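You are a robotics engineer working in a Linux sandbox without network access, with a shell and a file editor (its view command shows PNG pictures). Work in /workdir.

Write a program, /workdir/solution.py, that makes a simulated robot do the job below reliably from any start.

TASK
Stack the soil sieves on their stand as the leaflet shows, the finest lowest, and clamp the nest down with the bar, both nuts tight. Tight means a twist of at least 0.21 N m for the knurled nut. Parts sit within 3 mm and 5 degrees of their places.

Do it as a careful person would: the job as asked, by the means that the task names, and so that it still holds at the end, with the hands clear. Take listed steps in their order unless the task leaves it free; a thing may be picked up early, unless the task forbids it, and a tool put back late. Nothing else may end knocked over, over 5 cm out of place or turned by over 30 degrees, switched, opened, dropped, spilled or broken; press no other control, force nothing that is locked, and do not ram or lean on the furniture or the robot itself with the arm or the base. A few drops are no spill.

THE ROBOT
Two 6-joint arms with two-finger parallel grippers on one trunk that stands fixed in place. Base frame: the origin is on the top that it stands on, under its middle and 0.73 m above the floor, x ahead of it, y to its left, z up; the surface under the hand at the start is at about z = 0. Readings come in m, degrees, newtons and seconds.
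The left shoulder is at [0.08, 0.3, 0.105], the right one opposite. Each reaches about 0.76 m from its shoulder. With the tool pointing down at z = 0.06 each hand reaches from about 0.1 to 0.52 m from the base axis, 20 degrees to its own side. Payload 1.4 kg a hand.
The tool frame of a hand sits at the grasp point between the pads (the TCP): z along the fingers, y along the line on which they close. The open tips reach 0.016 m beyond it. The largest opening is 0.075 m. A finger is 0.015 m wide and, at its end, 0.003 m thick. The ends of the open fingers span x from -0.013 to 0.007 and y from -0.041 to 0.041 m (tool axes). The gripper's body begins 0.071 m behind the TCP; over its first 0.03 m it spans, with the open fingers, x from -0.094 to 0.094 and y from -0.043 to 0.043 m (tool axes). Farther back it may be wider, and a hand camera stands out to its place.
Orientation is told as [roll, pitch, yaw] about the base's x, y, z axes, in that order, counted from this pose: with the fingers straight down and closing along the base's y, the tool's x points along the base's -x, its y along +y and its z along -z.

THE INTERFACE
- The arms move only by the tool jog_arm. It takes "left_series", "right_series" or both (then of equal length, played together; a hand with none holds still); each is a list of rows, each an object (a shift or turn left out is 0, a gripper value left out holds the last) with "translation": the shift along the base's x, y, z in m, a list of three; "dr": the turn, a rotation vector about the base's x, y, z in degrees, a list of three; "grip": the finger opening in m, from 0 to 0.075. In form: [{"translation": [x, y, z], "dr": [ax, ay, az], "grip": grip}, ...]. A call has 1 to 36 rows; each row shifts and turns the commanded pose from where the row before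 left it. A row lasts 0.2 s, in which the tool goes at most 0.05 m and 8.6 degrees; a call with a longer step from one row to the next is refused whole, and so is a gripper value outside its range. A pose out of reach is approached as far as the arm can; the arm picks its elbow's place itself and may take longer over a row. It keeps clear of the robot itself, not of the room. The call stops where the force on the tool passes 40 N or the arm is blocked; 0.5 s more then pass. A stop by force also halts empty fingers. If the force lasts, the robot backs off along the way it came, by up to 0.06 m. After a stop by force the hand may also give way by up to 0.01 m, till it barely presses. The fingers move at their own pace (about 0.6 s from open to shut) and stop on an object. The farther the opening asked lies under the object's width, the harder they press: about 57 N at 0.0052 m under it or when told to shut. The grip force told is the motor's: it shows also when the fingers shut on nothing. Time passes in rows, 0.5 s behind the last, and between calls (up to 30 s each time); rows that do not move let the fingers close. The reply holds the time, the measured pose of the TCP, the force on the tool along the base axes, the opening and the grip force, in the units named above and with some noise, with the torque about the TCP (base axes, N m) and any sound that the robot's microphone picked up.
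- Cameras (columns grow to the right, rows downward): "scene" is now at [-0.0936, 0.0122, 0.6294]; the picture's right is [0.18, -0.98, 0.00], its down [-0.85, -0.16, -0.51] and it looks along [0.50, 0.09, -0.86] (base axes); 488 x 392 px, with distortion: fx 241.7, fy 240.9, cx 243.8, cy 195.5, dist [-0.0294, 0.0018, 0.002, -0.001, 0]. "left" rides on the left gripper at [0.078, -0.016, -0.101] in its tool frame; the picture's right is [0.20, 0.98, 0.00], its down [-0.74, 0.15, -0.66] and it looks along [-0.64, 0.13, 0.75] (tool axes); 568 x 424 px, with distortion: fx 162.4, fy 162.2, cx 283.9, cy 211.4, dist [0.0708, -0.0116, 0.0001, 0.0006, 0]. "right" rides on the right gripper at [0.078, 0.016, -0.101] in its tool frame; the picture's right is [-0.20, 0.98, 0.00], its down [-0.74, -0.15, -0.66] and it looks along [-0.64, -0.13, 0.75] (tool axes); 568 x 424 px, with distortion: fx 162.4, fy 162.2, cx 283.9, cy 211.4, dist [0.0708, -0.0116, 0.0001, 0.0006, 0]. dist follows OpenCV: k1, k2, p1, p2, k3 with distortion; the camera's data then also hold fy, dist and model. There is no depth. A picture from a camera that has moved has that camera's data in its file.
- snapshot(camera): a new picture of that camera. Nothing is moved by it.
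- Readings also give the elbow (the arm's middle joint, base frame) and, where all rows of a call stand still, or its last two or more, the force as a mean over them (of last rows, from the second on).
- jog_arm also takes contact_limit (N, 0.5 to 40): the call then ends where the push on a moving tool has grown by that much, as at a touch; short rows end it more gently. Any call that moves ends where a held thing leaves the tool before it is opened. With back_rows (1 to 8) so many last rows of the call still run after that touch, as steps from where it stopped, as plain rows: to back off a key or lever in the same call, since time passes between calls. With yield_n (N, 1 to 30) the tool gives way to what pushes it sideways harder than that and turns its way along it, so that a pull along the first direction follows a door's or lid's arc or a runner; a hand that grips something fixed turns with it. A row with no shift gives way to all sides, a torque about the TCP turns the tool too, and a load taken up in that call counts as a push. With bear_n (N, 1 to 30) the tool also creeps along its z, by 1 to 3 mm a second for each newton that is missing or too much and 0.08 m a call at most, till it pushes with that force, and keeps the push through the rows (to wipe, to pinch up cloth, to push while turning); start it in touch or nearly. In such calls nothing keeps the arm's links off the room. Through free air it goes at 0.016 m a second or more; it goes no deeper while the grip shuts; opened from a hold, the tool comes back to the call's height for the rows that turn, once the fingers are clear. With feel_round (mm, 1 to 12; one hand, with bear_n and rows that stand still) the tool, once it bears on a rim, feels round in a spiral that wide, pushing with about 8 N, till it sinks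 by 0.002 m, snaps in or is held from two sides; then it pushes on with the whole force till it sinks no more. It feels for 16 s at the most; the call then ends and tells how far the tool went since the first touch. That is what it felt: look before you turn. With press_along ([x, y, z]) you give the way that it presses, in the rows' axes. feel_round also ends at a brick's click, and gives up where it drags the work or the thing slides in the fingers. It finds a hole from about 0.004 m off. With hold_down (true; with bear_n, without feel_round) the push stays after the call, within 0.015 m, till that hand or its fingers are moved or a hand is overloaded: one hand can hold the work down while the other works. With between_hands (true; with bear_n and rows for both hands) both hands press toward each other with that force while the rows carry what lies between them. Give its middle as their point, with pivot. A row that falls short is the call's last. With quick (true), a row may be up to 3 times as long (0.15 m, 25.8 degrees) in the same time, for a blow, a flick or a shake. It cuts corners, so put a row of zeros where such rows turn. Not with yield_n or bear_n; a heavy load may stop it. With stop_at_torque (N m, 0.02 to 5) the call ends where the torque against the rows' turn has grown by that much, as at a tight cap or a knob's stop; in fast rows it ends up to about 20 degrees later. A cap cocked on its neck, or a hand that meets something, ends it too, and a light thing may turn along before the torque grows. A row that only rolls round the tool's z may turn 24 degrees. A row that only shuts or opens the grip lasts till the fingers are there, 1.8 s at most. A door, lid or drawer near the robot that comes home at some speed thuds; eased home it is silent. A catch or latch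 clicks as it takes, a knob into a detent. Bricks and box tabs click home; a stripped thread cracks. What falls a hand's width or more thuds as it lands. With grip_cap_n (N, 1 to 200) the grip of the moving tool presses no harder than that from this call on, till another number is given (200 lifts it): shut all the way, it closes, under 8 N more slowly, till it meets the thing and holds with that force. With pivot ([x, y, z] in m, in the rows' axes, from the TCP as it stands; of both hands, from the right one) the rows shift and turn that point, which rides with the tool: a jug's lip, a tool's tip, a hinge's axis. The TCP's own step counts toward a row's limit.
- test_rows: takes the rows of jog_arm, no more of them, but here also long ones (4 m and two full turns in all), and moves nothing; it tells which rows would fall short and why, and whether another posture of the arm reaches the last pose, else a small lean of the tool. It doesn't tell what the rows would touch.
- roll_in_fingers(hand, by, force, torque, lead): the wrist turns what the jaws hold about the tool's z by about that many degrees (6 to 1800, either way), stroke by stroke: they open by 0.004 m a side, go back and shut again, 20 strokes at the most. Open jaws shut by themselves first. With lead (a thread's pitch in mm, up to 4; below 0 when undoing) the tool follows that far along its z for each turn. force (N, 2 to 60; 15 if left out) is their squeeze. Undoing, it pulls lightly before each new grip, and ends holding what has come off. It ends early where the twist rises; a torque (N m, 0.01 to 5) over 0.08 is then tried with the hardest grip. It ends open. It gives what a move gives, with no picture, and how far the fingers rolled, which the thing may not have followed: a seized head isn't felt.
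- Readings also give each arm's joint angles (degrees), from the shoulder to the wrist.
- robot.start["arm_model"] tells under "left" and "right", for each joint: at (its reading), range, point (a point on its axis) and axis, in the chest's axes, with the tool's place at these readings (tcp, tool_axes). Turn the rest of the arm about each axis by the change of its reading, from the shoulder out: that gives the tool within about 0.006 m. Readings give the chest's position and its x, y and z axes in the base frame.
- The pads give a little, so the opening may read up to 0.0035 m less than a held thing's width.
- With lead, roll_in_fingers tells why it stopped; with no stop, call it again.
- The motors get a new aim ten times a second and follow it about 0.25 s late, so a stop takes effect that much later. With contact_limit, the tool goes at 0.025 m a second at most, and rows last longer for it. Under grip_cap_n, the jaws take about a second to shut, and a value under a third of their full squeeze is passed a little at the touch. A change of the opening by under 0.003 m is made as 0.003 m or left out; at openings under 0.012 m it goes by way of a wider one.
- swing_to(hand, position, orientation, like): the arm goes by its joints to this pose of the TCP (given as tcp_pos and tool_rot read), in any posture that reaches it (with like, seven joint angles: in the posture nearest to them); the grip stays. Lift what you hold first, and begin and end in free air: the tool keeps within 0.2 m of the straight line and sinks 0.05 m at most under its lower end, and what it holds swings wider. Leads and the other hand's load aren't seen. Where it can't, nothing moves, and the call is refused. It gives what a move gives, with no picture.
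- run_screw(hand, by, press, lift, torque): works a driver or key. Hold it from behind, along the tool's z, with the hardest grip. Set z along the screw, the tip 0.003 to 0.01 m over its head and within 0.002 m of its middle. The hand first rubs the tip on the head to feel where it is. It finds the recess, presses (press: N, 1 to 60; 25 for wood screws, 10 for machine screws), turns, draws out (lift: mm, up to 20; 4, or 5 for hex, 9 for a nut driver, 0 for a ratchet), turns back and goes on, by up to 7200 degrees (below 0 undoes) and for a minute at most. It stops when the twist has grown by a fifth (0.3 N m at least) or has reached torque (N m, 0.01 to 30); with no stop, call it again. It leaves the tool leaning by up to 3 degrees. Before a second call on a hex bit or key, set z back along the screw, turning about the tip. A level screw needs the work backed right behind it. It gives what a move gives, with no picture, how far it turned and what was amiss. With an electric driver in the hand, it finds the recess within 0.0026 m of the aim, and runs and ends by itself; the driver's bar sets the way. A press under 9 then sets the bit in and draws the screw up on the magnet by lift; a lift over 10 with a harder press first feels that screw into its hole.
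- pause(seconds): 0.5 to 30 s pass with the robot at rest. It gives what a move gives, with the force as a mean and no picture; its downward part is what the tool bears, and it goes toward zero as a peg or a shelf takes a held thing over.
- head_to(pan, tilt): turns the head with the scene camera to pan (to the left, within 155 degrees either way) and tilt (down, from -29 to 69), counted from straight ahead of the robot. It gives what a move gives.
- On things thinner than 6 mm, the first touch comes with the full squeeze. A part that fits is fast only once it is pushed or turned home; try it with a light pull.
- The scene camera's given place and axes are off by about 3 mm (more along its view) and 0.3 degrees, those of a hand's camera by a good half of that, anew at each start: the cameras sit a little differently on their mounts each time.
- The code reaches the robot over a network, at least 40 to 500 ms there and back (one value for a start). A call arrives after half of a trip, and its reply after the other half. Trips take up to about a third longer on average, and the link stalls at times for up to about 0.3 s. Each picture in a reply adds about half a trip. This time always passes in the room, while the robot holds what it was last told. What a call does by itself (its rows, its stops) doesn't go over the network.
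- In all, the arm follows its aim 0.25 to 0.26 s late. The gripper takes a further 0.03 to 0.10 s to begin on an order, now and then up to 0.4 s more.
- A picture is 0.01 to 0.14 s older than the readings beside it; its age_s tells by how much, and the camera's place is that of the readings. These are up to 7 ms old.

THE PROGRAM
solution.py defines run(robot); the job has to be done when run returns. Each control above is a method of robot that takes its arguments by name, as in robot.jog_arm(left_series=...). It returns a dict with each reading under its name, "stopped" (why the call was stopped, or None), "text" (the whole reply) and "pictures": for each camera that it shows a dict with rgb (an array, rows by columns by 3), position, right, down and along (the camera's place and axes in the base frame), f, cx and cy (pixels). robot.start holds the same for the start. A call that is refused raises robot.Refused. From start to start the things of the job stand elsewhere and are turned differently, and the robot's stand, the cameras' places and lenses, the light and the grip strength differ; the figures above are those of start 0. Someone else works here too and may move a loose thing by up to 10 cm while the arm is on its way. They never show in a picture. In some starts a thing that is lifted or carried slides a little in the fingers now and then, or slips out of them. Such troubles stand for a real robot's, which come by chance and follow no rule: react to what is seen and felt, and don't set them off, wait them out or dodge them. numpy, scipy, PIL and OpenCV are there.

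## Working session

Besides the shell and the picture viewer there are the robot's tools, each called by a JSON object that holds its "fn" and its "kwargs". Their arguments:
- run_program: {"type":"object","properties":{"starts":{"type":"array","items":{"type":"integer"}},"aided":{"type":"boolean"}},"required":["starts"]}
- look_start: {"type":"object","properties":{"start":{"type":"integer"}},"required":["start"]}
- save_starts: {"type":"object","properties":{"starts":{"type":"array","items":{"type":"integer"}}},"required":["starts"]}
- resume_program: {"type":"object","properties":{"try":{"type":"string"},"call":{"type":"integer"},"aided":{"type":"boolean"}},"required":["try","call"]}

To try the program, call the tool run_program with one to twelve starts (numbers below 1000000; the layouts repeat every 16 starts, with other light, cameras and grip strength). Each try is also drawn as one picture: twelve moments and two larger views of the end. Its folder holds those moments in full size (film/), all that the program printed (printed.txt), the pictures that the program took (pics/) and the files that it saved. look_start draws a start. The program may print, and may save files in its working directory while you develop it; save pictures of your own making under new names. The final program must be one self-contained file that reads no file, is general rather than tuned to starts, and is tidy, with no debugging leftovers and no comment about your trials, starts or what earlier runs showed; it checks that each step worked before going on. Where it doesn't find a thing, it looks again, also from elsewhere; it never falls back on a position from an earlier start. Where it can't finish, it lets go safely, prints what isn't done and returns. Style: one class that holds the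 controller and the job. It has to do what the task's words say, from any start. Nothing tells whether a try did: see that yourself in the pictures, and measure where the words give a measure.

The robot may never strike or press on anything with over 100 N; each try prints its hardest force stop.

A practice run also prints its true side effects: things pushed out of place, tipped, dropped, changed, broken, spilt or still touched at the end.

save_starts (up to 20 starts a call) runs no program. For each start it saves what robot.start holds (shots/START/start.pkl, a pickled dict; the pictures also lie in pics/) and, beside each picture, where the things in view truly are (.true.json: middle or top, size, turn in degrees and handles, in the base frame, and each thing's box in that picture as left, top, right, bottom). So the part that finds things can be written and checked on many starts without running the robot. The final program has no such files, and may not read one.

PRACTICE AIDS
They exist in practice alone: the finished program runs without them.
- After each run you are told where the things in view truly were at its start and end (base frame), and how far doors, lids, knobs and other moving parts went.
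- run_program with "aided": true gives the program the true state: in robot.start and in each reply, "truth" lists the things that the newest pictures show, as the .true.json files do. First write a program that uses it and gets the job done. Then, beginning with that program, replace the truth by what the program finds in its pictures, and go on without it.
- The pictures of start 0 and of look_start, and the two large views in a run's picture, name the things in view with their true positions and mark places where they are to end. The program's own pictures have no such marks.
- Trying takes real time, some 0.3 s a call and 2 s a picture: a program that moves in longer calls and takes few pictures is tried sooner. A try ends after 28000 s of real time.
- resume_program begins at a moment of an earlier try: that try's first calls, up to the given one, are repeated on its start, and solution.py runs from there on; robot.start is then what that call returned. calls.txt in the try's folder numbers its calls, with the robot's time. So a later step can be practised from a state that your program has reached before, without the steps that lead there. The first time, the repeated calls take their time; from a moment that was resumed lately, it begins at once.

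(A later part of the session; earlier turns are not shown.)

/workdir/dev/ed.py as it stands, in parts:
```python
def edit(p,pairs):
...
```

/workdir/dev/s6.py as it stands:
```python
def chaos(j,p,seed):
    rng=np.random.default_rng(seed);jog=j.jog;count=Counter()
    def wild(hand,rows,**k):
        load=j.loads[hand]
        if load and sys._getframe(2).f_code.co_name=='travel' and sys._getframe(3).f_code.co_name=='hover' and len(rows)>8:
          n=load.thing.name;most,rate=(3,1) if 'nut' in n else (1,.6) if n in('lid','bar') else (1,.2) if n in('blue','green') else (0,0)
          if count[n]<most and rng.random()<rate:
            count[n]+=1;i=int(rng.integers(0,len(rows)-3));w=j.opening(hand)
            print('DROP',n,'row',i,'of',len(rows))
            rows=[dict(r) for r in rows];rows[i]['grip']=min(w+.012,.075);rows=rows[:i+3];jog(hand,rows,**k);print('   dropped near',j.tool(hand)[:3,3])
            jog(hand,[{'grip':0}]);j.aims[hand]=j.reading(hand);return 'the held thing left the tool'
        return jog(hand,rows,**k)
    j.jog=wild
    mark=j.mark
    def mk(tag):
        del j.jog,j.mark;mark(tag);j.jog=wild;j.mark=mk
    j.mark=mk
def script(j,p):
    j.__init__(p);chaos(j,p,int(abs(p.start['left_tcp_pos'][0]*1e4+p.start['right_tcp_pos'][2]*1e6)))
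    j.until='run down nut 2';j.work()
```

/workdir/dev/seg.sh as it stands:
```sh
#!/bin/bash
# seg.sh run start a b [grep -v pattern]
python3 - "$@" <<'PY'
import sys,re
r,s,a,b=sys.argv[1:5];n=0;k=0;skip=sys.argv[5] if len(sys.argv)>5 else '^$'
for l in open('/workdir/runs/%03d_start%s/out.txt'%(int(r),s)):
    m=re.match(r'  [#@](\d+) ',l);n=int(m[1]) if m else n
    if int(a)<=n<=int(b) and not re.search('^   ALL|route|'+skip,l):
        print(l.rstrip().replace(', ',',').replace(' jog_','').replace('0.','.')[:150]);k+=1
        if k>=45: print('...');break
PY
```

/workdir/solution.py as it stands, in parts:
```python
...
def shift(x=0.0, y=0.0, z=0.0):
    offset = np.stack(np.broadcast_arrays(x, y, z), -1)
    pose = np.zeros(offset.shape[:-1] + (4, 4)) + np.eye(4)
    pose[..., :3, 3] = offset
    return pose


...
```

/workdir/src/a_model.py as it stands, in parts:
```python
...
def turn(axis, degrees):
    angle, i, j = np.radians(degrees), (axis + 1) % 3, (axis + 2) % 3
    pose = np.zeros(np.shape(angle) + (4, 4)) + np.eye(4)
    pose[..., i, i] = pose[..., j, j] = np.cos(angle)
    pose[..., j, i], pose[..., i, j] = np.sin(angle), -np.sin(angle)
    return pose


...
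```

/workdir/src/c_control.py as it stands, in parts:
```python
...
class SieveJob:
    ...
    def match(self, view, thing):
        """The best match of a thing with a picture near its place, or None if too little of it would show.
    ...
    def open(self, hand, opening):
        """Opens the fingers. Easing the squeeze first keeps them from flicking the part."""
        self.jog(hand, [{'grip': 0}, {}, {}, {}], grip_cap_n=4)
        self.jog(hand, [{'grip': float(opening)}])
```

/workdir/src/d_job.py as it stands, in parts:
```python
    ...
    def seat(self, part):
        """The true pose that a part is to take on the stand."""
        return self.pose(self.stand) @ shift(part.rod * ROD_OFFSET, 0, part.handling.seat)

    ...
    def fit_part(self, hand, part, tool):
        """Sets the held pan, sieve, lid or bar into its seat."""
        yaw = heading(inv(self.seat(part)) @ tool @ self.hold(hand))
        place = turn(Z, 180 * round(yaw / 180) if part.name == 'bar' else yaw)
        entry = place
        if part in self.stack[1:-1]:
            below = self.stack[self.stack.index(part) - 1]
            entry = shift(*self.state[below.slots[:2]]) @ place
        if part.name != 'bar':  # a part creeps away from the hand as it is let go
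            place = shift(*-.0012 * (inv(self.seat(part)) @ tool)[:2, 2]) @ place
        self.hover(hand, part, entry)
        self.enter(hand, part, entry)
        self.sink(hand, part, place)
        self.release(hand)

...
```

```bash
cd /workdir && cat > /tmp/t3.py <<'E'
exec(open('/workdir/dev/lib.py').read())
import re
T={113:[(-1.7,0),(-1.7,-1),(-1.7,0),(-1.7,1),(-2.7,0),(-1.7,0)],114:[(-1.3,0),(-1.3,-.7),(-1.3,-.7),(-1.3,-.7),(-1.3,1.3),(-.3,0)],115:[(0,-1),(0,0),(0,1),(1,1),(1,1),(1,1)],116:[(-1.7,1.2),(-1.7,1.2),(-.7,0),(-.7,-.8),(-.7,0),(-.7,1.2)],117:[(1,-.7),(0,0),(0,-.7),(-1,0),(0,0),(0,0)],118:[(0,1),(-1,0),(-1,1),(-1,0),(-1,1),(-1,1)],119:[(0,0),(0,0),(-1,1),(-1,1),(0,1),(0,0)],124:[(-.7,0),(.3,0),(.3,0),(.3,0),(-.7,0),(.3,0)],125:[(-1,-1),(-1,0),(-1,-1),(0,0),(-1,0),(-1,0)],127:[(-2,0),(-2,0),(-2,0),(-2,1),(-2,0),(-1,0)]}
A=[]
for s,t in T.items():
    yaw=0;b=[];hand=[]
    for l in open('runs/040_start%d/out.txt'%s):
        if m:=re.match(r'  @\d+ (\w) sight stand True.*, (\S+)\]$',l.rstrip()): yaw=float(m[2]);h=m[1]
        if m:=re.match(r'   SEAT (\w+) \[([^\]]*)\] (\S+)',l): b.append(turn(Z,yaw)[:2,:2]@np.array(m[2].split(),float)[:2]);hand.append(h)
    b=np.array(b[:6]);t=np.array(t)
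    print(s,' '.join('%s(%4.1f %4.1f|%4.1f %4.1f)'%(h,*x,*y) for h,x,y in zip(hand,b,t)));A.append(np.c_[b,t])
A=np.array(A);print(A.mean(0).round(2),A.mean((0,1)),A.std((0,1)),(A[...,2:]-A[...,:2]).std((0,1)))
E
python3 /tmp/t3.py
```

```text
113 r(-0.7 -0.2|-1.7  0.0) l(-0.1  0.1|-1.7 -1.0) r(-0.5 -1.2|-1.7  0.0) l(-0.6  0.2|-1.7  1.0) r(-1.4  0.2|-2.7  0.0) r(-0.6  0.1|-1.7  0.0)
114 r(-2.4 -0.4|-1.3  0.0) l(-0.2  0.2|-1.3 -0.7) r(-0.8 -0.9|-1.3 -0.7) l(-1.2 -1.0|-1.3 -0.7) l(-0.7  0.3|-1.3  1.3) r(-1.7 -0.1|-0.3  0.0)
115 r(-0.6 -1.9| 0.0 -1.0) l( 0.2  0.1| 0.0  0.0) r( 0.4  0.2| 0.0  1.0) l( 0.8  0.9| 1.0  1.0) l( 1.4  0.2| 1.0  1.0) r( 1.1 -0.1| 1.0  1.0)
116 r(-1.1  0.9|-1.7  1.2) r(-2.0  0.1|-1.7  1.2) r(-1.1  1.0|-0.7  0.0) r(-0.6 -1.0|-0.7 -0.8) r(-0.7 -0.4|-0.7  0.0) r(-0.0  0.5|-0.7  1.2)
117 r( 0.2 -0.3| 1.0 -0.7) l(-0.9  0.6| 0.0  0.0) r( 0.1 -0.6| 0.0 -0.7) l(-0.6  0.3|-1.0  0.0) l(-0.1  1.7| 0.0  0.0) l( 0.0  0.4| 0.0  0.0)
118 r(-0.1 -0.3| 0.0  1.0) l( 0.3 -0.4|-1.0  0.0) r(-0.4  0.1|-1.0  1.0) l(-0.1 -0.2|-1.0  0.0) r( 0.2  0.7|-1.0  1.0) r( 0.7 -0.1|-1.0  1.0)
119 l(-0.2  0.6| 0.0  0.0) l( 0.4 -0.3| 0.0  0.0) l(-0.9  0.9|-1.0  1.0) l(-0.9  0.0|-1.0  1.0) l( 0.1  0.3| 0.0  1.0) l(-0.2 -0.3| 0.0  0.0)
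124 r(-1.2 -0.3|-0.7  0.0) l( 0.0  0.0| 0.3  0.0) r(-0.4 -0.3| 0.3  0.0) l( 0.6  1.0| 0.3  0.0) l(-0.6  1.0|-0.7  0.0) l( 0.9  0.7| 0.3  0.0)
125 r(-2.1 -0.8|-1.0 -1.0) l(-0.4 -0.1|-1.0  0.0) r(-1.2  0.3|-1.0 -1.0) l(-0.1 -0.2| 0.0  0.0) l(-0.5 -0.6|-1.0  0.0) l(-0.3  0.0|-1.0  0.0)
127 r(-1.4  0.2|-2.0  0.0) r(-0.8  0.6|-2.0  0.0) r(-1.1  0.6|-2.0  0.0) r(-0.8  1.2|-2.0  1.0) r(-0.8  0.0|-2.0  0.0) r(-0.0 -0.8|-1.0  0.0)
[[-0.95 -0.25 -0.74 -0.05]
 [-0.34  0.09 -0.84 -0.05]
 [-0.6   0.01 -0.84  0.06]
 [-0.37  0.12 -0.74  0.25]
 [-0.33  0.35 -0.84  0.43]
 [-0.02  0.03 -0.44  0.32]] [-0.4353  0.0587 -0.74    0.16  ] [0.7506 0.6302 0.8612 0.6398] [0.697  0.6694]
```

```bash
cd /workdir && export OMP_NUM_THREADS=1 && cat > /tmp/e.py <<'E'
exec(open('/workdir/dev/ed.py').read())
edit('src/d_job.py',[
('''        if part.name != 'bar':  # a part creeps away from the hand as it is let go
            place = shift(*-.0012 * (inv(self.seat(part)) @ tool)[:2, 2]) @ place
''',''),
])
E
python3 /tmp/e.py; dev/mk.sh && cp solution.py dev/sol_final_b.py && dev/mk.sh dev/s6.py; cat dev/drops.py
```

```text
1679 solution.py
1775 solution.py
# drops.py run : what became of each dropped part
import sys,re,glob
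for d in sorted(glob.glob('/workdir/runs/%03d_start%s'%(int(sys.argv[1]),(sys.argv[2:]+['*'])[0]))):
    print('####',d[14:]);cur=None;last=None;k=0
    def flush():
        global last,k
        if last: print('    !',last,'x%d'%k if k>1 else '')
        last,k=None,0
    for l in open(d+'/out.txt'):
        l=l.rstrip()
        if l.startswith('DROP'): flush();cur=l.split()[1];print(l,end=' ');first=True
        elif 'dropped near' in l: print([round(float(x),2) for x in l.strip()[14:-1].split()],end=' ')
        elif l.startswith('== MARK failed'): n=l.split()[3]
        elif l.startswith('   ALL') and cur and first:
            first=False;A=eval(l[6:]);key={'pan':'sieve ','lid':'sieve ','bar':'clamp','nut':'knurl'}.get(cur,cur[:3])
            print('->',[(c,t) for n,c,t in A if n.startswith(key) and c[2] not in(.096,.033)])
        elif 'Could not' in l and 'left the tool' not in l:
            m=l.split(': ',1)[1][:80]
            if m!=last: flush()
            last=m;k+=1
        elif 'MARK next' in l and cur: flush();print('    done',re.sub(r' real.*','',l[13:]));cur=None
        elif re.search('Not done|Traceback|Error',l): flush();print(l[:40])
```

{"fn": "run_program", "kwargs": {"starts": [128,129,130,131,132,133,134,136,137,138,142,143], "aided": true}}

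```text
start 128: the program ran to its end; ended at 4620 s after 849 calls; force stops 0; side effects: none; picture: runs/042_start128/film.png
truly, at the start (base frame, m): sieve stand middle [0.378, 0.066, 0.096], turned 110.0 degrees; sieve pan middle [0.417, -0.164, 0.015], turned -86.0 degrees; blue sieve middle [0.183, 0.515, 0.018], turned -82.0 degrees; green sieve middle [0.264, -0.362, 0.018], turned 160.0 degrees; yellow sieve middle [0.407, 0.345, 0.018], turned -102.0 degrees; red sieve middle [0.18, -0.127, 0.018], turned -139.0 degrees; sieve lid middle [0.156, 0.194, 0.017], turned 94.0 degrees; clamp bar middle [0.501, 0.517, 0.008], turned -153.0 degrees; knurled nut middle [0.623, -0.271, 0.01], turned -139.0 degrees; knurled nut middle [0.386, -0.397, 0.01], turned -16.0 degrees; soil bag packet middle [0.64, -0.4, 0.025], turned -86.0 degrees; sieve leaflet middle [0.624, 0.101, 0.133], turned -90.0 degrees
truly, at the end (base frame, m): sieve stand middle [0.378, 0.066, 0.096], turned 110.0 degrees; sieve pan middle [0.378, 0.065, 0.033], turned -66.0 degrees; blue sieve middle [0.378, 0.064, 0.059], turned 161.0 degrees; green sieve middle [0.378, 0.065, 0.087], turned -73.0 degrees; yellow sieve middle [0.377, 0.065, 0.115], turned -140.0 degrees; red sieve middle [0.377, 0.065, 0.143], turned -100.0 degrees; sieve lid middle [0.378, 0.065, 0.169], turned 48.0 degrees; clamp bar middle [0.377, 0.066, 0.172], turned 110.0 degrees; knurled nut middle [0.623, -0.271, 0.01], turned -139.0 degrees; knurled nut middle [0.407, 0.087, 0.174], turned 84.0 degrees
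real 8354 s, 849 calls

start 129: the program ran to its end; ended at 1514 s after 672 calls; force stops 0; side effects: none; picture: runs/042_start129/film.png
truly, at the start (base frame, m): sieve stand middle [0.384, -0.078, 0.096], turned 99.0 degrees; sieve pan middle [0.43, -0.332, 0.015], turned -105.0 degrees; blue sieve middle [0.465, 0.389, 0.018], turned 46.0 degrees; green sieve middle [0.245, -0.514, 0.018], turned 92.0 degrees; yellow sieve middle [0.473, 0.174, 0.018], turned -111.0 degrees; red sieve middle [0.246, -0.3, 0.018], turned 92.0 degrees; sieve lid middle [0.124, -0.074, 0.017], turned -95.0 degrees; clamp bar middle [0.21, 0.127, 0.008], turned -177.0 degrees; knurled nut middle [0.414, -0.539, 0.01], turned 101.0 degrees; knurled nut middle [0.45, -0.453, 0.01], turned 92.0 degrees; sieve leaflet middle [0.619, -0.144, 0.133], turned -91.0 degrees; soil bag packet middle [0.64, -0.6, 0.025], turned -86.0 degrees
truly, at the end (base frame, m): sieve stand middle [0.384, -0.078, 0.096], turned 99.0 degrees; sieve pan middle [0.384, -0.079, 0.033], turned -12.0 degrees; blue sieve middle [0.384, -0.08, 0.059], turned -23.0 degrees; green sieve middle [0.384, -0.079, 0.087], turned -140.0 degrees; yellow sieve middle [0.384, -0.079, 0.115], turned -143.0 degrees; red sieve middle [0.384, -0.078, 0.143], turned 150.0 degrees; sieve lid middle [0.384, -0.078, 0.169], turned -128.0 degrees; clamp bar middle [0.384, -0.078, 0.172], turned 99.0 degrees; knurled nut middle [0.372, -0.001, 0.197], turned 140.0 degrees; knurled nut middle [0.397, -0.155, 0.191], turned 16.0 degrees; sieve leaflet middle [0.619, -0.144, 0.133], turned -91.0 degrees
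real 2881 s, 672 calls

start 130: the program ran to its end; ended at 1944 s after 826 calls; force stops 0; side effects: none; picture: runs/042_start130/film.png
truly, at the start (base frame, m): sieve stand middle [0.28, -0.013, 0.096], turned -176.0 degrees; sieve pan middle [0.416, -0.244, 0.015], turned -87.0 degrees; blue sieve middle [0.287, 0.361, 0.018], turned -77.0 degrees; green sieve middle [0.403, -0.509, 0.018], turned -119.0 degrees; yellow sieve middle [0.396, 0.222, 0.018], turned -90.0 degrees; red sieve middle [0.19, -0.219, 0.018], turned -102.0 degrees; sieve lid middle [0.225, 0.152, 0.017], turned -81.0 degrees; clamp bar middle [0.525, 0.39, 0.008], turned -161.0 degrees; knurled nut middle [0.328, -0.373, 0.01], turned 149.0 degrees; knurled nut middle [0.532, -0.209, 0.01], turned 11.0 degrees; sieve leaflet middle [0.611, 0.068, 0.133], turned -90.0 degrees; soil bag packet middle [0.64, -0.5, 0.025], turned -86.0 degrees
truly, at the end (base frame, m): 
real 3810 s, 826 calls

start 131: the program ran to its end; ended at 1443 s after 521 calls; force stops 0; side effects: none; picture: runs/042_start131/film.png
truly, at the start (base frame, m): sieve stand middle [0.248, -0.031, 0.096], turned 9.0 degrees; sieve pan middle [0.407, -0.205, 0.015], turned -7.0 degrees; blue sieve middle [0.252, 0.295, 0.018], turned -147.0 degrees; green sieve middle [0.24, -0.359, 0.018], turned -7.0 degrees; yellow sieve middle [0.42, 0.145, 0.018], turned 67.0 degrees; red sieve middle [0.156, -0.201, 0.018], turned 7.0 degrees; sieve lid middle [0.18, 0.133, 0.017], turned 23.0 degrees; clamp bar middle [0.579, 0.342, 0.008], turned -148.0 degrees; knurled nut middle [0.301, -0.487, 0.01], turned 52.0 degrees; knurled nut middle [0.392, -0.301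, 0.01], turned -9.0 degrees; soil bag packet middle [0.64, -0.5, 0.025], turned -86.0 degrees; sieve leaflet middle [0.613, -0.03, 0.133], turned -89.0 degrees
truly, at the end (base frame, m): sieve stand middle [0.248, -0.031, 0.096], turned 9.0 degrees; sieve pan middle [0.247, -0.031, 0.033], turned 3.0 degrees; blue sieve middle [0.248, -0.031, 0.059], turned -121.0 degrees; green sieve middle [0.249, -0.031, 0.087], turned 13.0 degrees; yellow sieve middle [0.248, -0.031, 0.115], turned 57.0 degrees; red sieve middle [0.249, -0.032, 0.143], turned 29.0 degrees; sieve lid middle [0.249, -0.032, 0.169], turned 8.0 degrees; clamp bar middle [0.248, -0.03, 0.172], turned 9.0 degrees; knurled nut middle [0.061, -0.088, 0.01], turned -87.0 degrees; knurled nut middle [0.392, -0.301, 0.01], turned -9.0 degrees
real 2896 s, 521 calls

start 132: the program ran to its end; ended at 1996 s after 776 calls; force stops 0; side effects: none; picture: runs/042_start132/film.png
truly, at the start (base frame, m): sieve stand middle [0.357, -0.117, 0.096], turned 11.0 degrees; sieve pan middle [0.614, -0.427, 0.015], turned 154.0 degrees; blue sieve middle [0.215, 0.238, 0.018], turned -92.0 degrees; green sieve middle [0.16, -0.44, 0.018], turned 81.0 degrees; yellow sieve middle [0.432, 0.094, 0.018], turned 100.0 degrees; red sieve middle [0.334, -0.305, 0.018], turned -141.0 degrees; sieve lid middle [0.257, 0.084, 0.017], turned 145.0 degrees; clamp bar middle [0.531, 0.288, 0.008], turned -29.0 degrees; knurled nut middle [0.289, -0.466, 0.01], turned -65.0 degrees; knurled nut middle [0.354, -0.527, 0.01], turned 152.0 degrees; sieve leaflet middle [0.611, -0.03, 0.133], turned -90.0 degrees; soil bag packet middle [0.64, -0.6, 0.025], turned -86.0 degrees
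truly, at the end (base frame, m): 
real 4051 s, 776 calls

start 133: the program ran to its end; ended at 3835 s after 939 calls; force stops 0; side effects: none; picture: runs/042_start133/film.png
truly, at the start (base frame, m): sieve stand middle [0.296, 0.039, 0.096], turned -17.0 degrees; sieve pan middle [0.423, -0.318, 0.015], turned -96.0 degrees; blue sieve middle [0.255, 0.407, 0.018], turned -90.0 degrees; green sieve middle [0.254, -0.317, 0.018], turned -178.0 degrees; yellow sieve middle [0.419, 0.225, 0.018], turned -81.0 degrees; red sieve middle [0.183, -0.133, 0.018], turned 18.0 degrees; sieve lid middle [0.249, 0.219, 0.017], turned -90.0 degrees; clamp bar middle [0.406, 0.534, 0.008], turned 9.0 degrees; knurled nut middle [0.534, -0.45, 0.01], turned -95.0 degrees; soil bag packet middle [0.64, -0.45, 0.025], turned -86.0 degrees; sieve leaflet middle [0.611, -0.029, 0.133], turned -91.0 degrees
truly, at the end (base frame, m): sieve stand middle [0.296, 0.039, 0.096], turned -17.0 degrees; sieve pan middle [0.297, 0.04, 0.033], turned -107.0 degrees; blue sieve middle [0.298, 0.04, 0.059], turned -133.0 degrees; green sieve middle [0.297, 0.04, 0.087], turned 153.0 degrees; yellow sieve middle [0.296, 0.04, 0.115], turned -118.0 degrees; red sieve middle [0.297, 0.04, 0.143], turned 44.0 degrees; sieve lid middle [0.297, 0.039, 0.169], turned -130.0 degrees; clamp bar middle [0.297, 0.039, 0.172], turned -17.0 degrees; knurled nut middle [0.221, 0.062, 0.191], turned 43.0 degrees; knurled nut middle [0.505, -0.222, 0.015], turned -39.0 degrees
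real 6612 s, 939 calls

start 134: the program ran to its end; ended at 1640 s after 734 calls; force stops 0; side effects: none; picture: runs/042_start134/film.png
truly, at the start (base frame, m): sieve stand middle [0.39, -0.018, 0.096], turned 90.0 degrees; sieve pan middle [0.437, -0.53, 0.015], turned -44.0 degrees; blue sieve middle [0.219, 0.348, 0.018], turned -92.0 degrees; green sieve middle [0.228, -0.372, 0.018], turned 120.0 degrees; yellow sieve middle [0.391, 0.159, 0.018], turned -87.0 degrees; red sieve middle [0.273, -0.199, 0.018], turned -73.0 degrees; sieve lid middle [0.251, 0.214, 0.017], turned -168.0 degrees; clamp bar middle [0.47, 0.364, 0.008], turned 87.0 degrees; knurled nut middle [0.499, -0.35, 0.01], turned -76.0 degrees; knurled nut middle [0.434, -0.36, 0.01], turned 94.0 degrees; sieve leaflet middle [0.624, -0.056, 0.133], turned -90.0 degrees; soil bag packet middle [0.64, -0.5, 0.025], turned -86.0 degrees
truly, at the end (base frame, m): sieve stand middle [0.389, -0.018, 0.096], turned 90.0 degrees; sieve pan middle [0.39, -0.018, 0.033], turned 48.0 degrees; blue sieve middle [0.389, -0.018, 0.059], turned 153.0 degrees; green sieve middle [0.389, -0.018, 0.087], turned -121.0 degrees; yellow sieve middle [0.389, -0.018, 0.115], turned -87.0 degrees; red sieve middle [0.39, -0.019, 0.143], turned -55.0 degrees; sieve lid middle [0.39, -0.019, 0.169], turned 162.0 degrees; clamp bar middle [0.389, -0.018, 0.172], turned -90.0 degrees; knurled nut middle [0.39, -0.096, 0.197], turned -151.0 degrees; knurled nut middle [0.389, 0.06, 0.19], turned -156.0 degrees; sieve leaflet middle [0.632, -0.06, 0.133], turned -93.0 degrees
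real 3373 s, 734 calls

start 136: the program ran to its end; ended at 1155 s after 515 calls; force stops 0; side effects: none; picture: runs/042_start136/film.png
truly, at the start (base frame, m): sieve stand middle [0.264, 0.003, 0.096], turned 168.0 degrees; sieve pan middle [0.437, -0.199, 0.015], turned -71.0 degrees; blue sieve middle [0.34, 0.426, 0.018], turned -95.0 degrees; green sieve middle [0.218, -0.363, 0.018], turned 23.0 degrees; yellow sieve middle [0.375, 0.227, 0.018], turned -71.0 degrees; red sieve middle [0.216, -0.171, 0.018], turned -146.0 degrees; sieve lid middle [0.215, 0.197, 0.017], turned -85.0 degrees; clamp bar middle [0.59, 0.326, 0.008], turned 59.0 degrees; knurled nut middle [0.412, -0.418, 0.01], turned -125.0 degrees; knurled nut middle [0.383, -0.522, 0.01], turned -45.0 degrees; soil bag packet middle [0.64, -0.5, 0.025], turned -86.0 degrees; sieve leaflet middle [0.62, -0.039, 0.133], turned -90.0 degrees
truly, at the end (base frame, m): sieve stand middle [0.264, 0.003, 0.096], turned 168.0 degrees; sieve pan middle [0.265, 0.001, 0.033], turned -83.0 degrees; blue sieve middle [0.265, 0.002, 0.059], turned -162.0 degrees; green sieve middle [0.265, 0.003, 0.087], turned 12.0 degrees; yellow sieve middle [0.266, 0.003, 0.115], turned -115.0 degrees; red sieve middle [0.266, 0.003, 0.143], turned -145.0 degrees; sieve lid middle [0.264, 0.002, 0.169], turned 50.0 degrees; clamp bar middle [0.265, 0.002, 0.172], turned -12.0 degrees; knurled nut middle [0.412, -0.418, 0.01], turned -125.0 degrees; knurled nut middle [0.052, 0.069, 0.013], turned -87.0 degrees
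real 2364 s, 515 calls

start 137: the program ran to its end; ended at 4115 s after 913 calls; force stops 0; side effects: sn nut1 on the floor; picture: runs/042_start137/film.png
truly, at the start (base frame, m): sieve stand middle [0.376, -0.019, 0.096], turned 9.0 degrees; sieve pan middle [0.427, -0.19, 0.015], turned -80.0 degrees; blue sieve middle [0.299, 0.362, 0.018], turned -133.0 degrees; green sieve middle [0.279, -0.448, 0.018], turned -28.0 degrees; yellow sieve middle [0.437, 0.134, 0.018], turned 89.0 degrees; red sieve middle [0.22, -0.229, 0.018], turned 70.0 degrees; sieve lid middle [0.153, 0.022, 0.017], turned 15.0 degrees; clamp bar middle [0.508, 0.307, 0.008], turned 177.0 degrees; knurled nut middle [0.511, -0.329, 0.01], turned 77.0 degrees; knurled nut middle [0.546, -0.258, 0.01], turned 133.0 degrees; soil bag packet middle [0.64, -0.5, 0.025], turned -86.0 degrees; sieve leaflet middle [0.617, -0.004, 0.133], turned -91.0 degrees
truly, at the end (base frame, m): sieve stand middle [0.376, -0.019, 0.096], turned 9.0 degrees; sieve pan middle [0.377, -0.02, 0.033], turned -52.0 degrees; blue sieve middle [0.377, -0.02, 0.059], turned -128.0 degrees; green sieve middle [0.377, -0.019, 0.087], turned 43.0 degrees; yellow sieve middle [0.378, -0.02, 0.115], turned 80.0 degrees; red sieve middle [0.377, -0.019, 0.143], turned 101.0 degrees; sieve lid middle [0.377, -0.019, 0.169], turned -83.0 degrees; clamp bar middle [0.377, -0.019, 0.172], turned -171.0 degrees; knurled nut middle [0.511, -0.329, 0.01], turned 77.0 degrees; knurled nut middle [-0.162, -0.554, -0.72], turned -177.0 degrees
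real 7502 s, 913 calls

start 138: the program ran to its end; ended at 5306 s after 1011 calls; force stops 0; side effects: none; picture: runs/042_start138/film.png
truly, at the start (base frame, m): sieve stand middle [0.358, 0.014, 0.096], turned -18.0 degrees; sieve pan middle [0.43, -0.172, 0.015], turned -88.0 degrees; blue sieve middle [0.319, 0.347, 0.018], turned -88.0 degrees; green sieve middle [0.225, -0.43, 0.018], turned -20.0 degrees; yellow sieve middle [0.443, 0.207, 0.018], turned -84.0 degrees; red sieve middle [0.29, -0.229, 0.018], turned 175.0 degrees; sieve lid middle [0.292, 0.18, 0.017], turned -94.0 degrees; clamp bar middle [0.526, 0.444, 0.008], turned -25.0 degrees; knurled nut middle [0.138, -0.077, 0.01], turned 147.0 degrees; knurled nut middle [0.445, -0.384, 0.01], turned -12.0 degrees; soil bag packet middle [0.64, -0.5, 0.025], turned -86.0 degrees; sieve leaflet middle [0.612, 0.011, 0.133], turned -89.0 degrees
truly, at the end (base frame, m): 
real 9248 s, 1011 calls

start 142: the program ran to its end; ended at 986 s after 475 calls; force stops 0; side effects: none; picture: runs/042_start142/film.png
truly, at the start (base frame, m): sieve stand middle [0.331, -0.12, 0.096], turned -7.0 degrees; sieve pan middle [0.422, -0.344, 0.015], turned -147.0 degrees; blue sieve middle [0.186, 0.256, 0.018], turned -66.0 degrees; green sieve middle [0.358, -0.55, 0.018], turned 132.0 degrees; yellow sieve middle [0.292, 0.054, 0.018], turned 84.0 degrees; red sieve middle [0.201, -0.282, 0.018], turned -30.0 degrees; sieve lid middle [0.146, -0.016, 0.017], turned -173.0 degrees; clamp bar middle [0.534, 0.271, 0.008], turned 164.0 degrees; knurled nut middle [0.61, -0.356, 0.01], turned 174.0 degrees; knurled nut middle [0.161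, -0.402, 0.01], turned -146.0 degrees; sieve leaflet middle [0.614, -0.049, 0.133], turned -89.0 degrees; soil bag packet middle [0.64, -0.6, 0.025], turned -86.0 degrees
truly, at the end (base frame, m): sieve stand middle [0.333, -0.117, 0.096], turned -5.0 degrees; sieve pan middle [0.333, -0.117, 0.033], turned -115.0 degrees; blue sieve middle [0.333, -0.117, 0.059], turned -103.0 degrees; green sieve middle [0.332, -0.116, 0.087], turned -167.0 degrees; yellow sieve middle [0.332, -0.115, 0.115], turned 68.0 degrees; red sieve middle [0.333, -0.115, 0.143], turned -19.0 degrees; sieve lid middle [0.334, -0.114, 0.169], turned 153.0 degrees; clamp bar middle [0.334, -0.116, 0.172], turned -5.0 degrees; knurled nut middle [0.114, -0.227, 0.016], turned 160.0 degrees; knurled nut middle [0.161, -0.402, 0.01], turned -146.0 degrees
real 2279 s, 475 calls

start 143: the program ran to its end; ended at 1850 s after 714 calls; force stops 0; side effects: none; picture: runs/042_start143/film.png
truly, at the start (base frame, m): sieve stand middle [0.388, -0.111, 0.096], turned -106.0 degrees; sieve pan middle [0.474, -0.397, 0.015], turned -163.0 degrees; blue sieve middle [0.128, 0.152, 0.018], turned -71.0 degrees; green sieve middle [0.289, -0.585, 0.018], turned -177.0 degrees; yellow sieve middle [0.345, 0.088, 0.018], turned -60.0 degrees; red sieve middle [0.218, -0.274, 0.018], turned -83.0 degrees; sieve lid middle [0.134, -0.052, 0.017], turned -152.0 degrees; clamp bar middle [0.367, 0.282, 0.008], turned 76.0 degrees; knurled nut middle [0.356, -0.307, 0.01], turned 66.0 degrees; sieve leaflet middle [0.615, -0.097, 0.133], turned -89.0 degrees; soil bag packet middle [0.64, -0.6, 0.025], turned -86.0 degrees
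truly, at the end (base frame, m): sieve stand middle [0.388, -0.111, 0.096], turned -106.0 degrees; sieve pan middle [0.386, -0.11, 0.033], turned -103.0 degrees; blue sieve middle [0.386, -0.111, 0.059], turned -131.0 degrees; green sieve middle [0.387, -0.11, 0.087], turned -80.0 degrees; yellow sieve middle [0.387, -0.11, 0.115], turned -82.0 degrees; red sieve middle [0.388, -0.11, 0.143], turned -33.0 degrees; sieve lid middle [0.388, -0.11, 0.169], turned 161.0 degrees; clamp bar middle [0.388, -0.11, 0.172], turned 74.0 degrees; knurled nut middle [0.366, -0.186, 0.191], turned 68.0 degrees; knurled nut middle [0.455, -0.088, 0.028], turned -170.0 degrees
real 3984 s, 714 calls
```

```bash
cd /workdir && python3 dev/drops.py 42 | cut -c1-170
```

```text
#### 042_start128
DROP lid row 2 of 26 [0.22, 0.13, 0.07] -> [([0.178, 0.179, 0.017], 0)]
    done fit the bar 207
DROP nut 1 row 21 of 26 [0.37, 0.13, 0.22] -> [([0.623, -0.271, 0.01], 0), ([0.407, 0.087, 0.174], 0)]
    ! the nut 1 is not to be found. 
    ! the nut 1 is out of reach. x2
    ! the nut 1 was not where it had been. 
    ! the nut 1 is out of reach. x3
    ! the nut 1 is not to be found. x2
    ! the nut 1 is out of reach. 
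    ! the nut 1 is not to be found. 
Not done: put on nut 1, run down nut 1, 
#### 042_start129
DROP bar row 5 of 35 [0.34, 0.1, 0.08] -> [([0.315, 0.115, 0.008], 0)]
    done put on nut 1 241
DROP nut 1 row 14 of 23 [0.45, -0.21, 0.18] -> []
DROP nut 1 row 3 of 15 [0.46, 0.06, 0.15] -> [([0.414, -0.539, 0.01], 0), ([0.49, 0.071, 0.013], 38)]
DROP nut 1 row 1 of 27 [0.22, 0.02, 0.09] -> [([0.414, -0.539, 0.01], 0), ([0.161, 0.107, 0.01], 0)]
    done run down nut 1 391
DROP nut 2 row 24 of 29 [0.39, -0.01, 0.22] -> [([0.488, -0.003, 0.016], 90), ([0.397, -0.155, 0.191], 0)]
    ! the nut 2 was not where it had been. x2
DROP nut 2 row 8 of 21 [0.26, -0.02, 0.08] -> [([0.21, 0.087, 0.01], 180), ([0.397, -0.155, 0.191], 0)]
DROP nut 2 row 1 of 27 [0.46, -0.31, 0.08] -> [([0.426, -0.356, 0.01], 0), ([0.397, -0.155, 0.191], 0)]
    ! the place is out of the right arm's reach. x2
    done run down nut 2 672
#### 042_start130
    ! the fingers did not close cleanly on the red. 
DROP bar row 9 of 24 [0.37, 0.14, 0.12] -> [([0.392, 0.213, 0.008], 0)]
    done put on nut 1 252
DROP nut 1 row 12 of 33 [0.34, -0.09, 0.18] -> []
DROP nut 1 row 11 of 20 [0.21, 0.08, 0.19] -> [([0.172, 0.093, 0.01], 180), ([0.532, -0.209, 0.01], 0)]
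DROP nut 1 row 7 of 22 [0.32, -0.12, 0.15] -> [([0.309, -0.268, 0.01], 180), ([0.532, -0.209, 0.01], 0)]
    ! the nut 1 was not where it had been. x2
    ! the place is out of the left arm's reach. 
    done run down nut 1 508
DROP nut 2 row 6 of 22 [0.47, -0.02, 0.1] -> [([0.203, -0.019, 0.19], 0), ([0.492, -0.118, 0.01], 180)]
    ! the nut 2 was not where it had been. x3
    ! the place is out of the left arm's reach. 
    ! the nut 2 was not where it had been. x3
    ! the left arm was stopped: stopped in row 32 (left hand): the arm was blocked (fo 
    ! the place is out of the left arm's reach. 
DROP nut 2 row 3 of 24 [0.49, -0.17, 0.08] -> [([0.203, -0.019, 0.19], 0), ([0.482, -0.25, 0.01], 0)]
DROP nut 2 row 4 of 24 [0.49, -0.06, 0.08] Not done: put on nut 2, run down nut 2, 
#### 042_start131
DROP green row 11 of 19 [0.28, -0.13, 0.13] -> [([0.303, -0.143, 0.018], 0)]
    done fit the yellow 133
DROP lid row 4 of 14 [0.18, 0.04, 0.2] -> [([0.181, 0.092, 0.017], 0)]
    done fit the bar 239
DROP bar row 16 of 25 [0.33, -0.07, 0.23] -> [([0.374, -0.121, 0.008], 0)]
    done put on nut 1 334
DROP nut 1 row 30 of 35 [0.18, -0.06, 0.22] -> [([0.061, -0.088, 0.01], 180), ([0.392, -0.301, 0.01], 0)]
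    ! the nut 1 was not where it had been. x11
Not done: put on nut 1, run down nut 1, 
#### 042_start132
DROP bar row 8 of 17 [0.32, -0.03, 0.2] -> [([0.302, 0.025, 0.008], 0)]
    done put on nut 1 275
DROP nut 1 row 13 of 25 [0.32, -0.2, 0.18] -> [([0.191, -0.375, 0.01], 180), ([0.354, -0.527, 0.01], 0)]
DROP nut 1 row 1 of 14 [0.25, -0.0, 0.11] -> [([0.216, 0.01, 0.013], 38), ([0.354, -0.527, 0.01], 0)]
DROP nut 1 row 7 of 20 [0.29, 0.03, 0.18] -> []
    done run down nut 1 445
DROP nut 2 row 15 of 23 [0.47, -0.16, 0.2] -> [([0.28, -0.133, 0.19], 0), ([0.504, -0.268, 0.01], 180)]
DROP nut 2 row 9 of 28 [0.39, -0.0, 0.15] -> [([0.28, -0.133, 0.19], 0), ([0.281, -0.047, 0.01], 0)]
DROP nut 2 row 14 of 25 [0.51, -0.05, 0.16] -> []
    ! the nut 2 is out of reach. 
    ! the nut 2 was not where it had been. x2
    ! the nut 2 is out of reach. 
    ! the nut 2 was not where it had been. 
    ! the nut 2 is out of reach. 
    ! the nut 2 was not where it had been. 
    ! the nut 2 is out of reach. 
    ! the nut 2 was not where it had been. 
Not done: put on nut 2, run down nut 2, 
#### 042_start133
DROP bar row 1 of 27 [0.44, 0.43, 0.08] -> [([0.41, 0.526, 0.008], 0)]
    done put on nut 1 232
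DROP nut 1 row 23 of 36 [0.45, -0.07, 0.08] -> []
    ! the nut 1 was not where it had been. 
    ! the fingers met something over the nut 1. 
    ! the left arm was stopped: row 10 (row 10: the arm would meet the robot's body; s 
DROP nut 1 row 3 of 17 [0.3, 0.19, 0.13] -> [([0.301, 0.241, 0.01], 0), ([0.534, -0.45, 0.01], 0)]
DROP nut 1 row 6 of 14 [0.23, 0.12, 0.2] -> [([0.267, 0.237, 0.01], 0), ([0.534, -0.45, 0.01], 0)]
    done run down nut 1 383
DROP nut 2 row 13 of 31 [0.5, -0.16, 0.08] -> [([0.221, 0.062, 0.191], 0), ([0.505, -0.222, 0.015], 54)]
    ! the nut 2 is not to be found. 
    ! the nut 2 is out of reach. 
    ! the nut 2 is not to be found. 
    ! the nut 2 was not where it had been. x3
    ! the nut 2 is out of reach. 
    ! the nut 2 was not where it had been. x2
    ! the nut 2 is not to be found. 
    ! the nut 2 is out of reach. 
Not done: put on nut 2, run down nut 2, 
#### 042_start134
DROP bar row 18 of 40 [0.46, 0.16, 0.16] -> [([0.435, 0.191, 0.008], 0)]
    done put on nut 1 243
DROP nut 1 row 17 of 23 [0.41, -0.12, 0.22] -> [([0.499, -0.35, 0.01], 0), ([0.439, -0.142, 0.01], 0)]
DROP nut 1 row 8 of 22 [0.49, -0.0, 0.14] -> []
    ! the nut 1 was not where it had been. x5
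DROP nut 1 row 1 of 28 [0.27, -0.18, 0.1] -> [([0.499, -0.35, 0.01], 0), ([0.31, -0.194, 0.01], 0)]
    done run down nut 1 449
DROP nut 2 row 8 of 20 [0.45, -0.14, 0.18] -> [([0.404, -0.235, 0.01], 0), ([0.39, 0.06, 0.19], 0)]
DROP nut 2 row 11 of 19 [0.42, -0.12, 0.21] -> [([0.402, -0.265, 0.01], 180), ([0.39, 0.06, 0.19], 0)]
DROP nut 2 row 11 of 19 [0.35, -0.03, 0.22] -> [([0.189, 0.014, 0.01], 180), ([0.39, 0.06, 0.19], 0)]
    done run down nut 2 734
#### 042_start136
    ! the lid was not where it had been. 
DROP lid row 22 of 26 [0.27, 0.0, 0.2] -> [([0.43, 0.234, 0.017], 0)]
    done fit the bar 233
DROP nut 1 row 17 of 30 [0.48, -0.12, 0.12] -> [([0.412, -0.418, 0.01], 0), ([0.438, -0.209, 0.01], 180)]
DROP nut 1 row 0 of 21 [0.35, 0.28, 0.08] -> [([0.412, -0.418, 0.01], 0), ([0.365, 0.375, 0.01], 0)]
DROP nut 1 row 12 of 19 [0.2, 0.06, 0.2] -> [([0.412, -0.418, 0.01], 0), ([0.052, 0.069, 0.013], 38)]
    ! the fingers met something over the nut 1. x9
Not done: put on nut 1, run down nut 1, 
#### 042_start137
DROP blue row 8 of 18 [0.38, 0.15, 0.11] -> [([0.381, 0.167, 0.037], 29)]
    done fit the green 102
    ! the lid was not where it had been. 
DROP bar row 4 of 21 [0.42, 0.18, 0.08] -> [([0.437, 0.237, 0.008], 0)]
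    done put on nut 1 281
DROP nut 1 row 12 of 18 [0.48, -0.03, 0.22] -> [([0.511, -0.329, 0.01], 0), ([0.171, -0.421, 0.016], 90)]
    ! the nut 1 is out of reach. x5
    ! the nut 1 is not to be found. 
    ! the nut 1 is out of reach. x3
    ! the nut 1 is not to be found. 
    ! the nut 1 is out of reach. 
Not done: put on nut 1, run down nut 1, 
#### 042_start138
DROP lid row 4 of 19 [0.44, 0.16, 0.11] -> [([0.385, 0.154, 0.017], 0)]
    done fit the bar 200
DROP bar row 5 of 22 [0.41, 0.25, 0.08] -> [([0.43, 0.307, 0.008], 0)]
    done put on nut 1 256
DROP nut 1 row 4 of 16 [0.18, -0.01, 0.17] -> []
    ! the nut 1 is not to be found. 
    ! the nut 1 was not where it had been. 
    ! the nut 1 is not to be found. 
    ! the nut 1 is out of reach. 
    ! the nut 1 is not to be found. x2
    ! the nut 1 is out of reach. 
    ! there is no free way for the left hand. 
    ! the nut 1 is not to be found. x3
    ! the nut 1 is out of reach. 
Not done: put on nut 1, run down nut 1, 
#### 042_start142
DROP lid row 8 of 19 [0.29, -0.03, 0.2] -> [([0.272, 0.011, 0.017], 0)]
    done fit the bar 212
DROP bar row 11 of 25 [0.44, 0.03, 0.15] -> [([0.419, 0.105, 0.008], 0)]
    ! the bar does not go right down. x2
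    done put on nut 1 364
DROP nut 1 row 0 of 21 [0.58, -0.34, 0.08] -> [([0.61, -0.359, 0.01], 0), ([0.161, -0.402, 0.01], 0)]
DROP nut 1 row 15 of 21 [0.43, -0.14, 0.21] -> [([0.114, -0.227, 0.016], 90), ([0.161, -0.402, 0.01], 0)]
    ! the nut 1 is out of reach. x10
Not done: put on nut 1, run down nut 1, 
#### 042_start143
DROP bar row 15 of 21 [0.33, 0.14, 0.08] -> [([0.338, 0.209, 0.008], 0)]
    done put on nut 1 246
DROP nut 1 row 7 of 25 [0.41, -0.29, 0.08] -> []
DROP nut 1 row 1 of 39 [0.37, 0.05, 0.08] -> [([0.403, 0.038, 0.01], 180)]
    ! the nut 1 was not where it had been. 
DROP nut 1 row 6 of 18 [0.3, -0.07, 0.16] -> [([0.243, -0.194, 0.01], 180)]
    done run down nut 1 467
DROP nut 2 row 20 of 26 [0.43, -0.06, 0.22] -> [([0.366, -0.186, 0.191], 0), ([0.455, -0.088, 0.028], 3)]
    ! the nut 2 is out of reach. x11
Not done: put on nut 2, run down nut 2, 
```

```bash
cd /workdir && cat dev/show.py; grep -n "MARK" runs/042_start131/out.txt | tail -14 | cut -c1-60; dev/seg.sh 42 131 345 385 'sight (stand|nut 2)' | cut -c1-150
```

```text
# show.py run n [n ...] : pictures with fitted edges; options: -r raw, -f full
exec(open('/workdir/dev/lib.py').read())
opt=[a for a in sys.argv[1:] if a[0]=='-'];args=[a for a in sys.argv[1:] if a[0]!='-']
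D=runlog(*args[0].split(':')[:1] and [int(args[0].split(':')[0])]+args[0].split(':')[1:]);ims=[];COL=[(255,0,255),(0,255,255),(255,128,0),(0,255,0),(255,255,255),(255,255,0)]
O=int(([a[2:] for a in opt if a[1]=='s']+[640])[0]);cols=int(([a[2:] for a in opt if a[1]=='c']+[2])[0])
for n in map(int,args[1:]):
    v=runview(D,n);Fs=[F for F in D.fits if F['n']==n and F.get('px') is not None and 'name' in F]
    uv=np.array([[0,0],v.rgb.shape[1::-1]]) if '-f' in opt or not Fs else Fs[0]['px']
    c=(uv.min(0)+uv.max(0))/2;S=(uv.max(0)-uv.min(0)).max()+(0 if '-f' in opt else 40);k=O/S*(1 if v.camera=='scene' else -1)
    im=cv2.warpAffine(v.rgb,np.array([[k,0,O/2-k*c[0]],[0,k,O/2-k*c[1]]]),(O,O),flags=cv2.INTER_CUBIC)
    if '-g' in opt: im=(255*(im/255.)**.6).astype(np.uint8)
    if '-b' in opt: ims.append(im.copy())
    if '-r' not in opt:
      for F,col in zip(Fs,COL*3):
        for a in F['px']: cv2.circle(im,tuple(np.round(O/2+k*(a-c)).astype(int).tolist()),1,col,-1)
    cv2.putText(im,str(n),(5,20),0,.7,(255,255,255),2);ims.append(im)
sheet(ims,min(cols,len(ims)))
477:== MARK failed 253 real 802 [([0.248, -0.031, 0.096], 0)
539:== MARK failed 294 real 943 [([0.248, -0.031, 0.096], 0)
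606:== MARK next put on nut 1 334 real 1140 [([0.248, -0.031
633:== MARK failed 349 real 1186 [([0.248, -0.031, 0.096], 0
665:== MARK failed 366 real 1386 [([0.248, -0.031, 0.096], 0
699:== MARK failed 385 real 1599 [([0.248, -0.031, 0.096], 0
733:== MARK failed 404 real 1807 [([0.248, -0.031, 0.096], 0
767:== MARK failed 423 real 1990 [([0.248, -0.031, 0.096], 0
798:== MARK failed 438 real 2175 [([0.248, -0.031, 0.096], 0
822:== MARK failed 450 real 2291 [([0.248, -0.031, 0.096], 0
855:== MARK failed 468 real 2406 [([0.248, -0.031, 0.096], 0
890:== MARK failed 488 real 2534 [([0.248, -0.031, 0.096], 0
920:== MARK failed 502 real 2688 [([0.248, -0.031, 0.096], 0
940:== MARK failed 509 real 2788 [([0.248, -0.031, 0.096], 0
  #345 r 7 t688.2 [.2972,-.4841,.0573] F [.1,.0,-2.3] T [.01,-.04,-.01] w .0307 59.7
  @346 r watch nut 1 True sc .97 ev 31 su .4 d [-.7  .1  .   .1 -.   .1] [ 4.6 -.8 19.5] lean .1
DROP nut 1 row 30 of 35
  #347 r 33 t696.9 [.1808,-.0578,.2223] F [-1.6,-2.8,-1.8] T [.03,-.03,-.05] w .0428 .1
   dropped near [ .1806 -.0571  .2213]
  #348 r 1 t698.1 [.18,-.0574,.2226] F [-.9,-1.7,-1.3] T [.01,.0,-.01] w .0 46.3
Could not put on nut 1 yet: the right arm was stopped: the held thing left the tool.
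== MARK failed 349 real 1186 [([.248,-.031,.096],0)]
  #351 r 19 t703.9 [.2832,-.3,.4508] F [-.6,.9,2.0] T [.0,.08,-.04] w .0 46.2
  #354 r 18 t71.6 [.0505,-.1381,.0743] F [-.5,.1,1.1] T [-.05,.05,.01] w .0 46.0
  @355 r sight nut 1 True sc .96 ev 42 su .2 d [-.1 -.8  .7 -1.4  .7  .5] [.0631,-.0884,.0196,.0,1.3179,179.1825]
  seek @355 nut 1 True ['.71','.96','.82','.76','.75','.81','.65','.72','.68','.81','.82','.82','.59','.77','.82','.68','.61','.66','.57','.76','.96']
  #356 r 24 t723.7 [.0867,-.1006,.0733] F [-.4,-1.9,-.7] T [.06,-.03,.0] w .0 45.4
  @357 r sight nut 1 True sc .90 ev 50 su .1 d [ .   .5  .2 -1.3 -.4 -.6] [.0616,-.0866,.0203,.0,1.3948,18.3707]
  seek @357 nut 1 True ['.57','.51','.54','.53','.44','.52','.50','.53','.46','.71','.45','.39','.90','.45','.43','.55','.37','.41','.72','.41','.90']
  #358 r 23 t733.1 [.2848,-.302,.4481] F [.8,1.1,-1.0] T [-.03,.05,-.03] w .0 46.2
CHOOSE nut 1 -1 -8.95 right ('tilt 144',array([-.0029, .    ,-.0005])) 7.3s
CHOOSE nut 2 1 3.95 right ('tilt 28',array([-.005 , .    , .0195])) 1.8s
CHOOSE nut 1 1 -8.95 right ('tilt 144',array([-.0029, .    ,-.0005])) 9.7s
CHOOSE nut 2 -1 3.95 right ('tilt 28',array([-.005 , .    , .0195])) 1.6s
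CHOOSE nut 1 -1 -8.95 right ('tilt 144',array([-.0029, .    ,-.0005])) 8.2s
  #359 r 36 t748.1 [.0596,-.0876,.0623] F [.3,.2,1.6] T [-.02,-.04,.0] w .0505 .0
  #360 r 1 t749.0 [.0597,-.0877,.0622] F [.1,-.2,1.7] T [-.05,.0,-.01] w .0505 .0
  @361 r sight nut 1 True sc .84 ev 38 su .1 d [-.1  .  -.5  .7 -1.1 -.2] [.0622,-.0886,.0202,.0,1.1777,179.9388]
  seek @361 nut 1 True ['.79','.71','.84','.69','.64','.70','.69','.70','.79','.82','.68','.84','.68','.81','.69','.66','.80','.45','.49','.44','.84']
  #362 r 3 t753.4 [.0599,-.0903,.0489] F [.7,-.1,.9] T [-.05,.05,-.02] w .0505 .1
  @363 r sight nut 1 True sc .74 ev 41 su .3 d [-.3  .2 -.9 -.5 -.5  . ] [.0621,-.0887,.0205,.0,1.2155,18.4934]
  #364 r 10 t756.7 [.0593,-.0903,.022] F [-.6,-.1,1.3] T [-.06,.02,.01] w .0505 .1   {'contact_limit': 20}
  @365 r sight nut 1 False sc .42 ev 64 su 6.3 d [ .4 -.  -2.   5.1  4.7 -.1] [.0621,-.0887,.0205,.0,1.2155,18.4934]
  seek @365 nut 1 False ['.04','.05','.05','.44','.27','.39','.34','.36','.05','.36','.42','.06','.43','.37','.41','.30','.37','.36','.04','.04']
Could not put on nut 1 yet: the nut 1 was not where it had been.
== MARK failed 366 real 1386 [([.248,-.031,.096],0)]
  #367 r 6 t774.1 [.0605,-.0903,.0558] F [.3,-.9,-.7] T [.0,.03,-.02] w .0505 .0   {'contact_limit': 15}
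  #369 r 35 t783.1 [.2844,-.3028,.4508] F [-.6,1.1,-3.2] T [-.01,.12,-.05] w .0505 .2
  #372 r 22 t79.7 [.0812,-.1138,.1018] F [.2,.0,1.7] T [-.1,-.01,.0] w .0505 .0
  @373 r sight nut 1 True sc .97 ev 43 su .1 d [-.1  .5 -.1 -.8 -.3 -.6] [.0623,-.0872,.0202,.0,.9797,179.762]
  seek @373 nut 1 True ['.79','.79','.74','.81','.79','.79','.79','.96','.80','.71','.70','.81','.71','.60','.65','.70','.61','.65','.61','.74','.97']
  #374 r 19 t802.5 [.0491,-.1153,.0532] F [.4,.0,1.6] T [-.08,.03,.04] w .0505 .0
  @375 r sight nut 1 True sc .92 ev 52 su .0 d [ .   .2 -.   .   .   .2] [.0626,-.0874,.0201,.0,.1019,18.1424]
  seek @375 nut 1 True ['.93','.45','.34','.75','.50','.47','.36','.40','.41','.33','.34','.68','.36','.67','.47','.36','.41','.42','.37','.40','.92']
  #376 r 19 t811.1 [.2865,-.2985,.451] F [-.1,1.5,-2.4] T [.04,.04,-.01] w .0505 .1
CHOOSE nut 1 -1 -8.92 right ('tilt 144',array([-.0029, .    ,-.0005])) 6.7s
CHOOSE nut 2 1 3.95 right ('tilt 28',array([-.005 , .    , .0195])) .9s
CHOOSE nut 1 1 -8.92 right ('tilt 144',array([-.0029, .    ,-.0005])) 5.0s
CHOOSE nut 2 -1 3.95 right ('tilt 28',array([-.005 , .    , .0195])) .8s
...
```

```bash
cd /workdir && grep -hE "sight nut . False" runs/042_start{129,130,131,132,133,134,143}/out.txt | cut -c1-140 | awk '{printf "%s %s sc%s ev%s su%s | ",$1,$2,$8,$10,$12} END{print ""}'; python3 dev/show.py 42:131 361 363 365 -b -s400 -c4 -g
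```

```text
@372 r sc0.40 ev63 su5.6 | @409 r sc0.28 ev61 su0.4 | @427 r sc0.32 ev60 su1.3 | @652 l sc0.21 ev48 su2.2 | @678 l sc0.22 ev59 su3.0 | @703 l sc0.22 ev45 su3.7 | @365 r sc0.42 ev64 su6.3 | @384 r sc0.45 ev49 su0.6 | @403 r sc0.37 ev49 su0.5 | @422 r sc0.38 ev62 su3.4 | @449 r sc0.35 ev63 su4.4 | @467 r sc0.46 ev49 su0.3 | @487 r sc0.45 ev62 su2.6 | @519 r sc0.45 ev49 su0.1 | @751 l sc0.21 ev44 su3.9 | @754 r sc0.43 ev41 su14.4 | @522 l sc0.33 ev41 su2.8 | @525 r sc0.35 ev44 su3.0 | @615 l sc0.29 ev40 su2.0 | @618 r sc0.40 ev43 su3.4 | @650 l sc0.39 ev41 su2.7 | @653 r sc0.08 ev42 su2.5 | @739 l sc0.32 ev41 su1.0 | @742 r sc0.34 ev42 su1.4 | @823 l sc0.47 ev44 su5.9 | @826 r sc0.20 ev44 su1.7 | @859 l sc0.38 ev42 su6.5 | @862 r sc0.46 ev41 su5.4 | @639 r sc0.39 ev41 su0.5 | @655 l sc0.33 ev44 su19.4 | @658 r sc0.36 ev43 su8.4 | @705 l sc0.30 ev45 su3.1 | @708 r sc0.20 ev42 su0.7 | 
```

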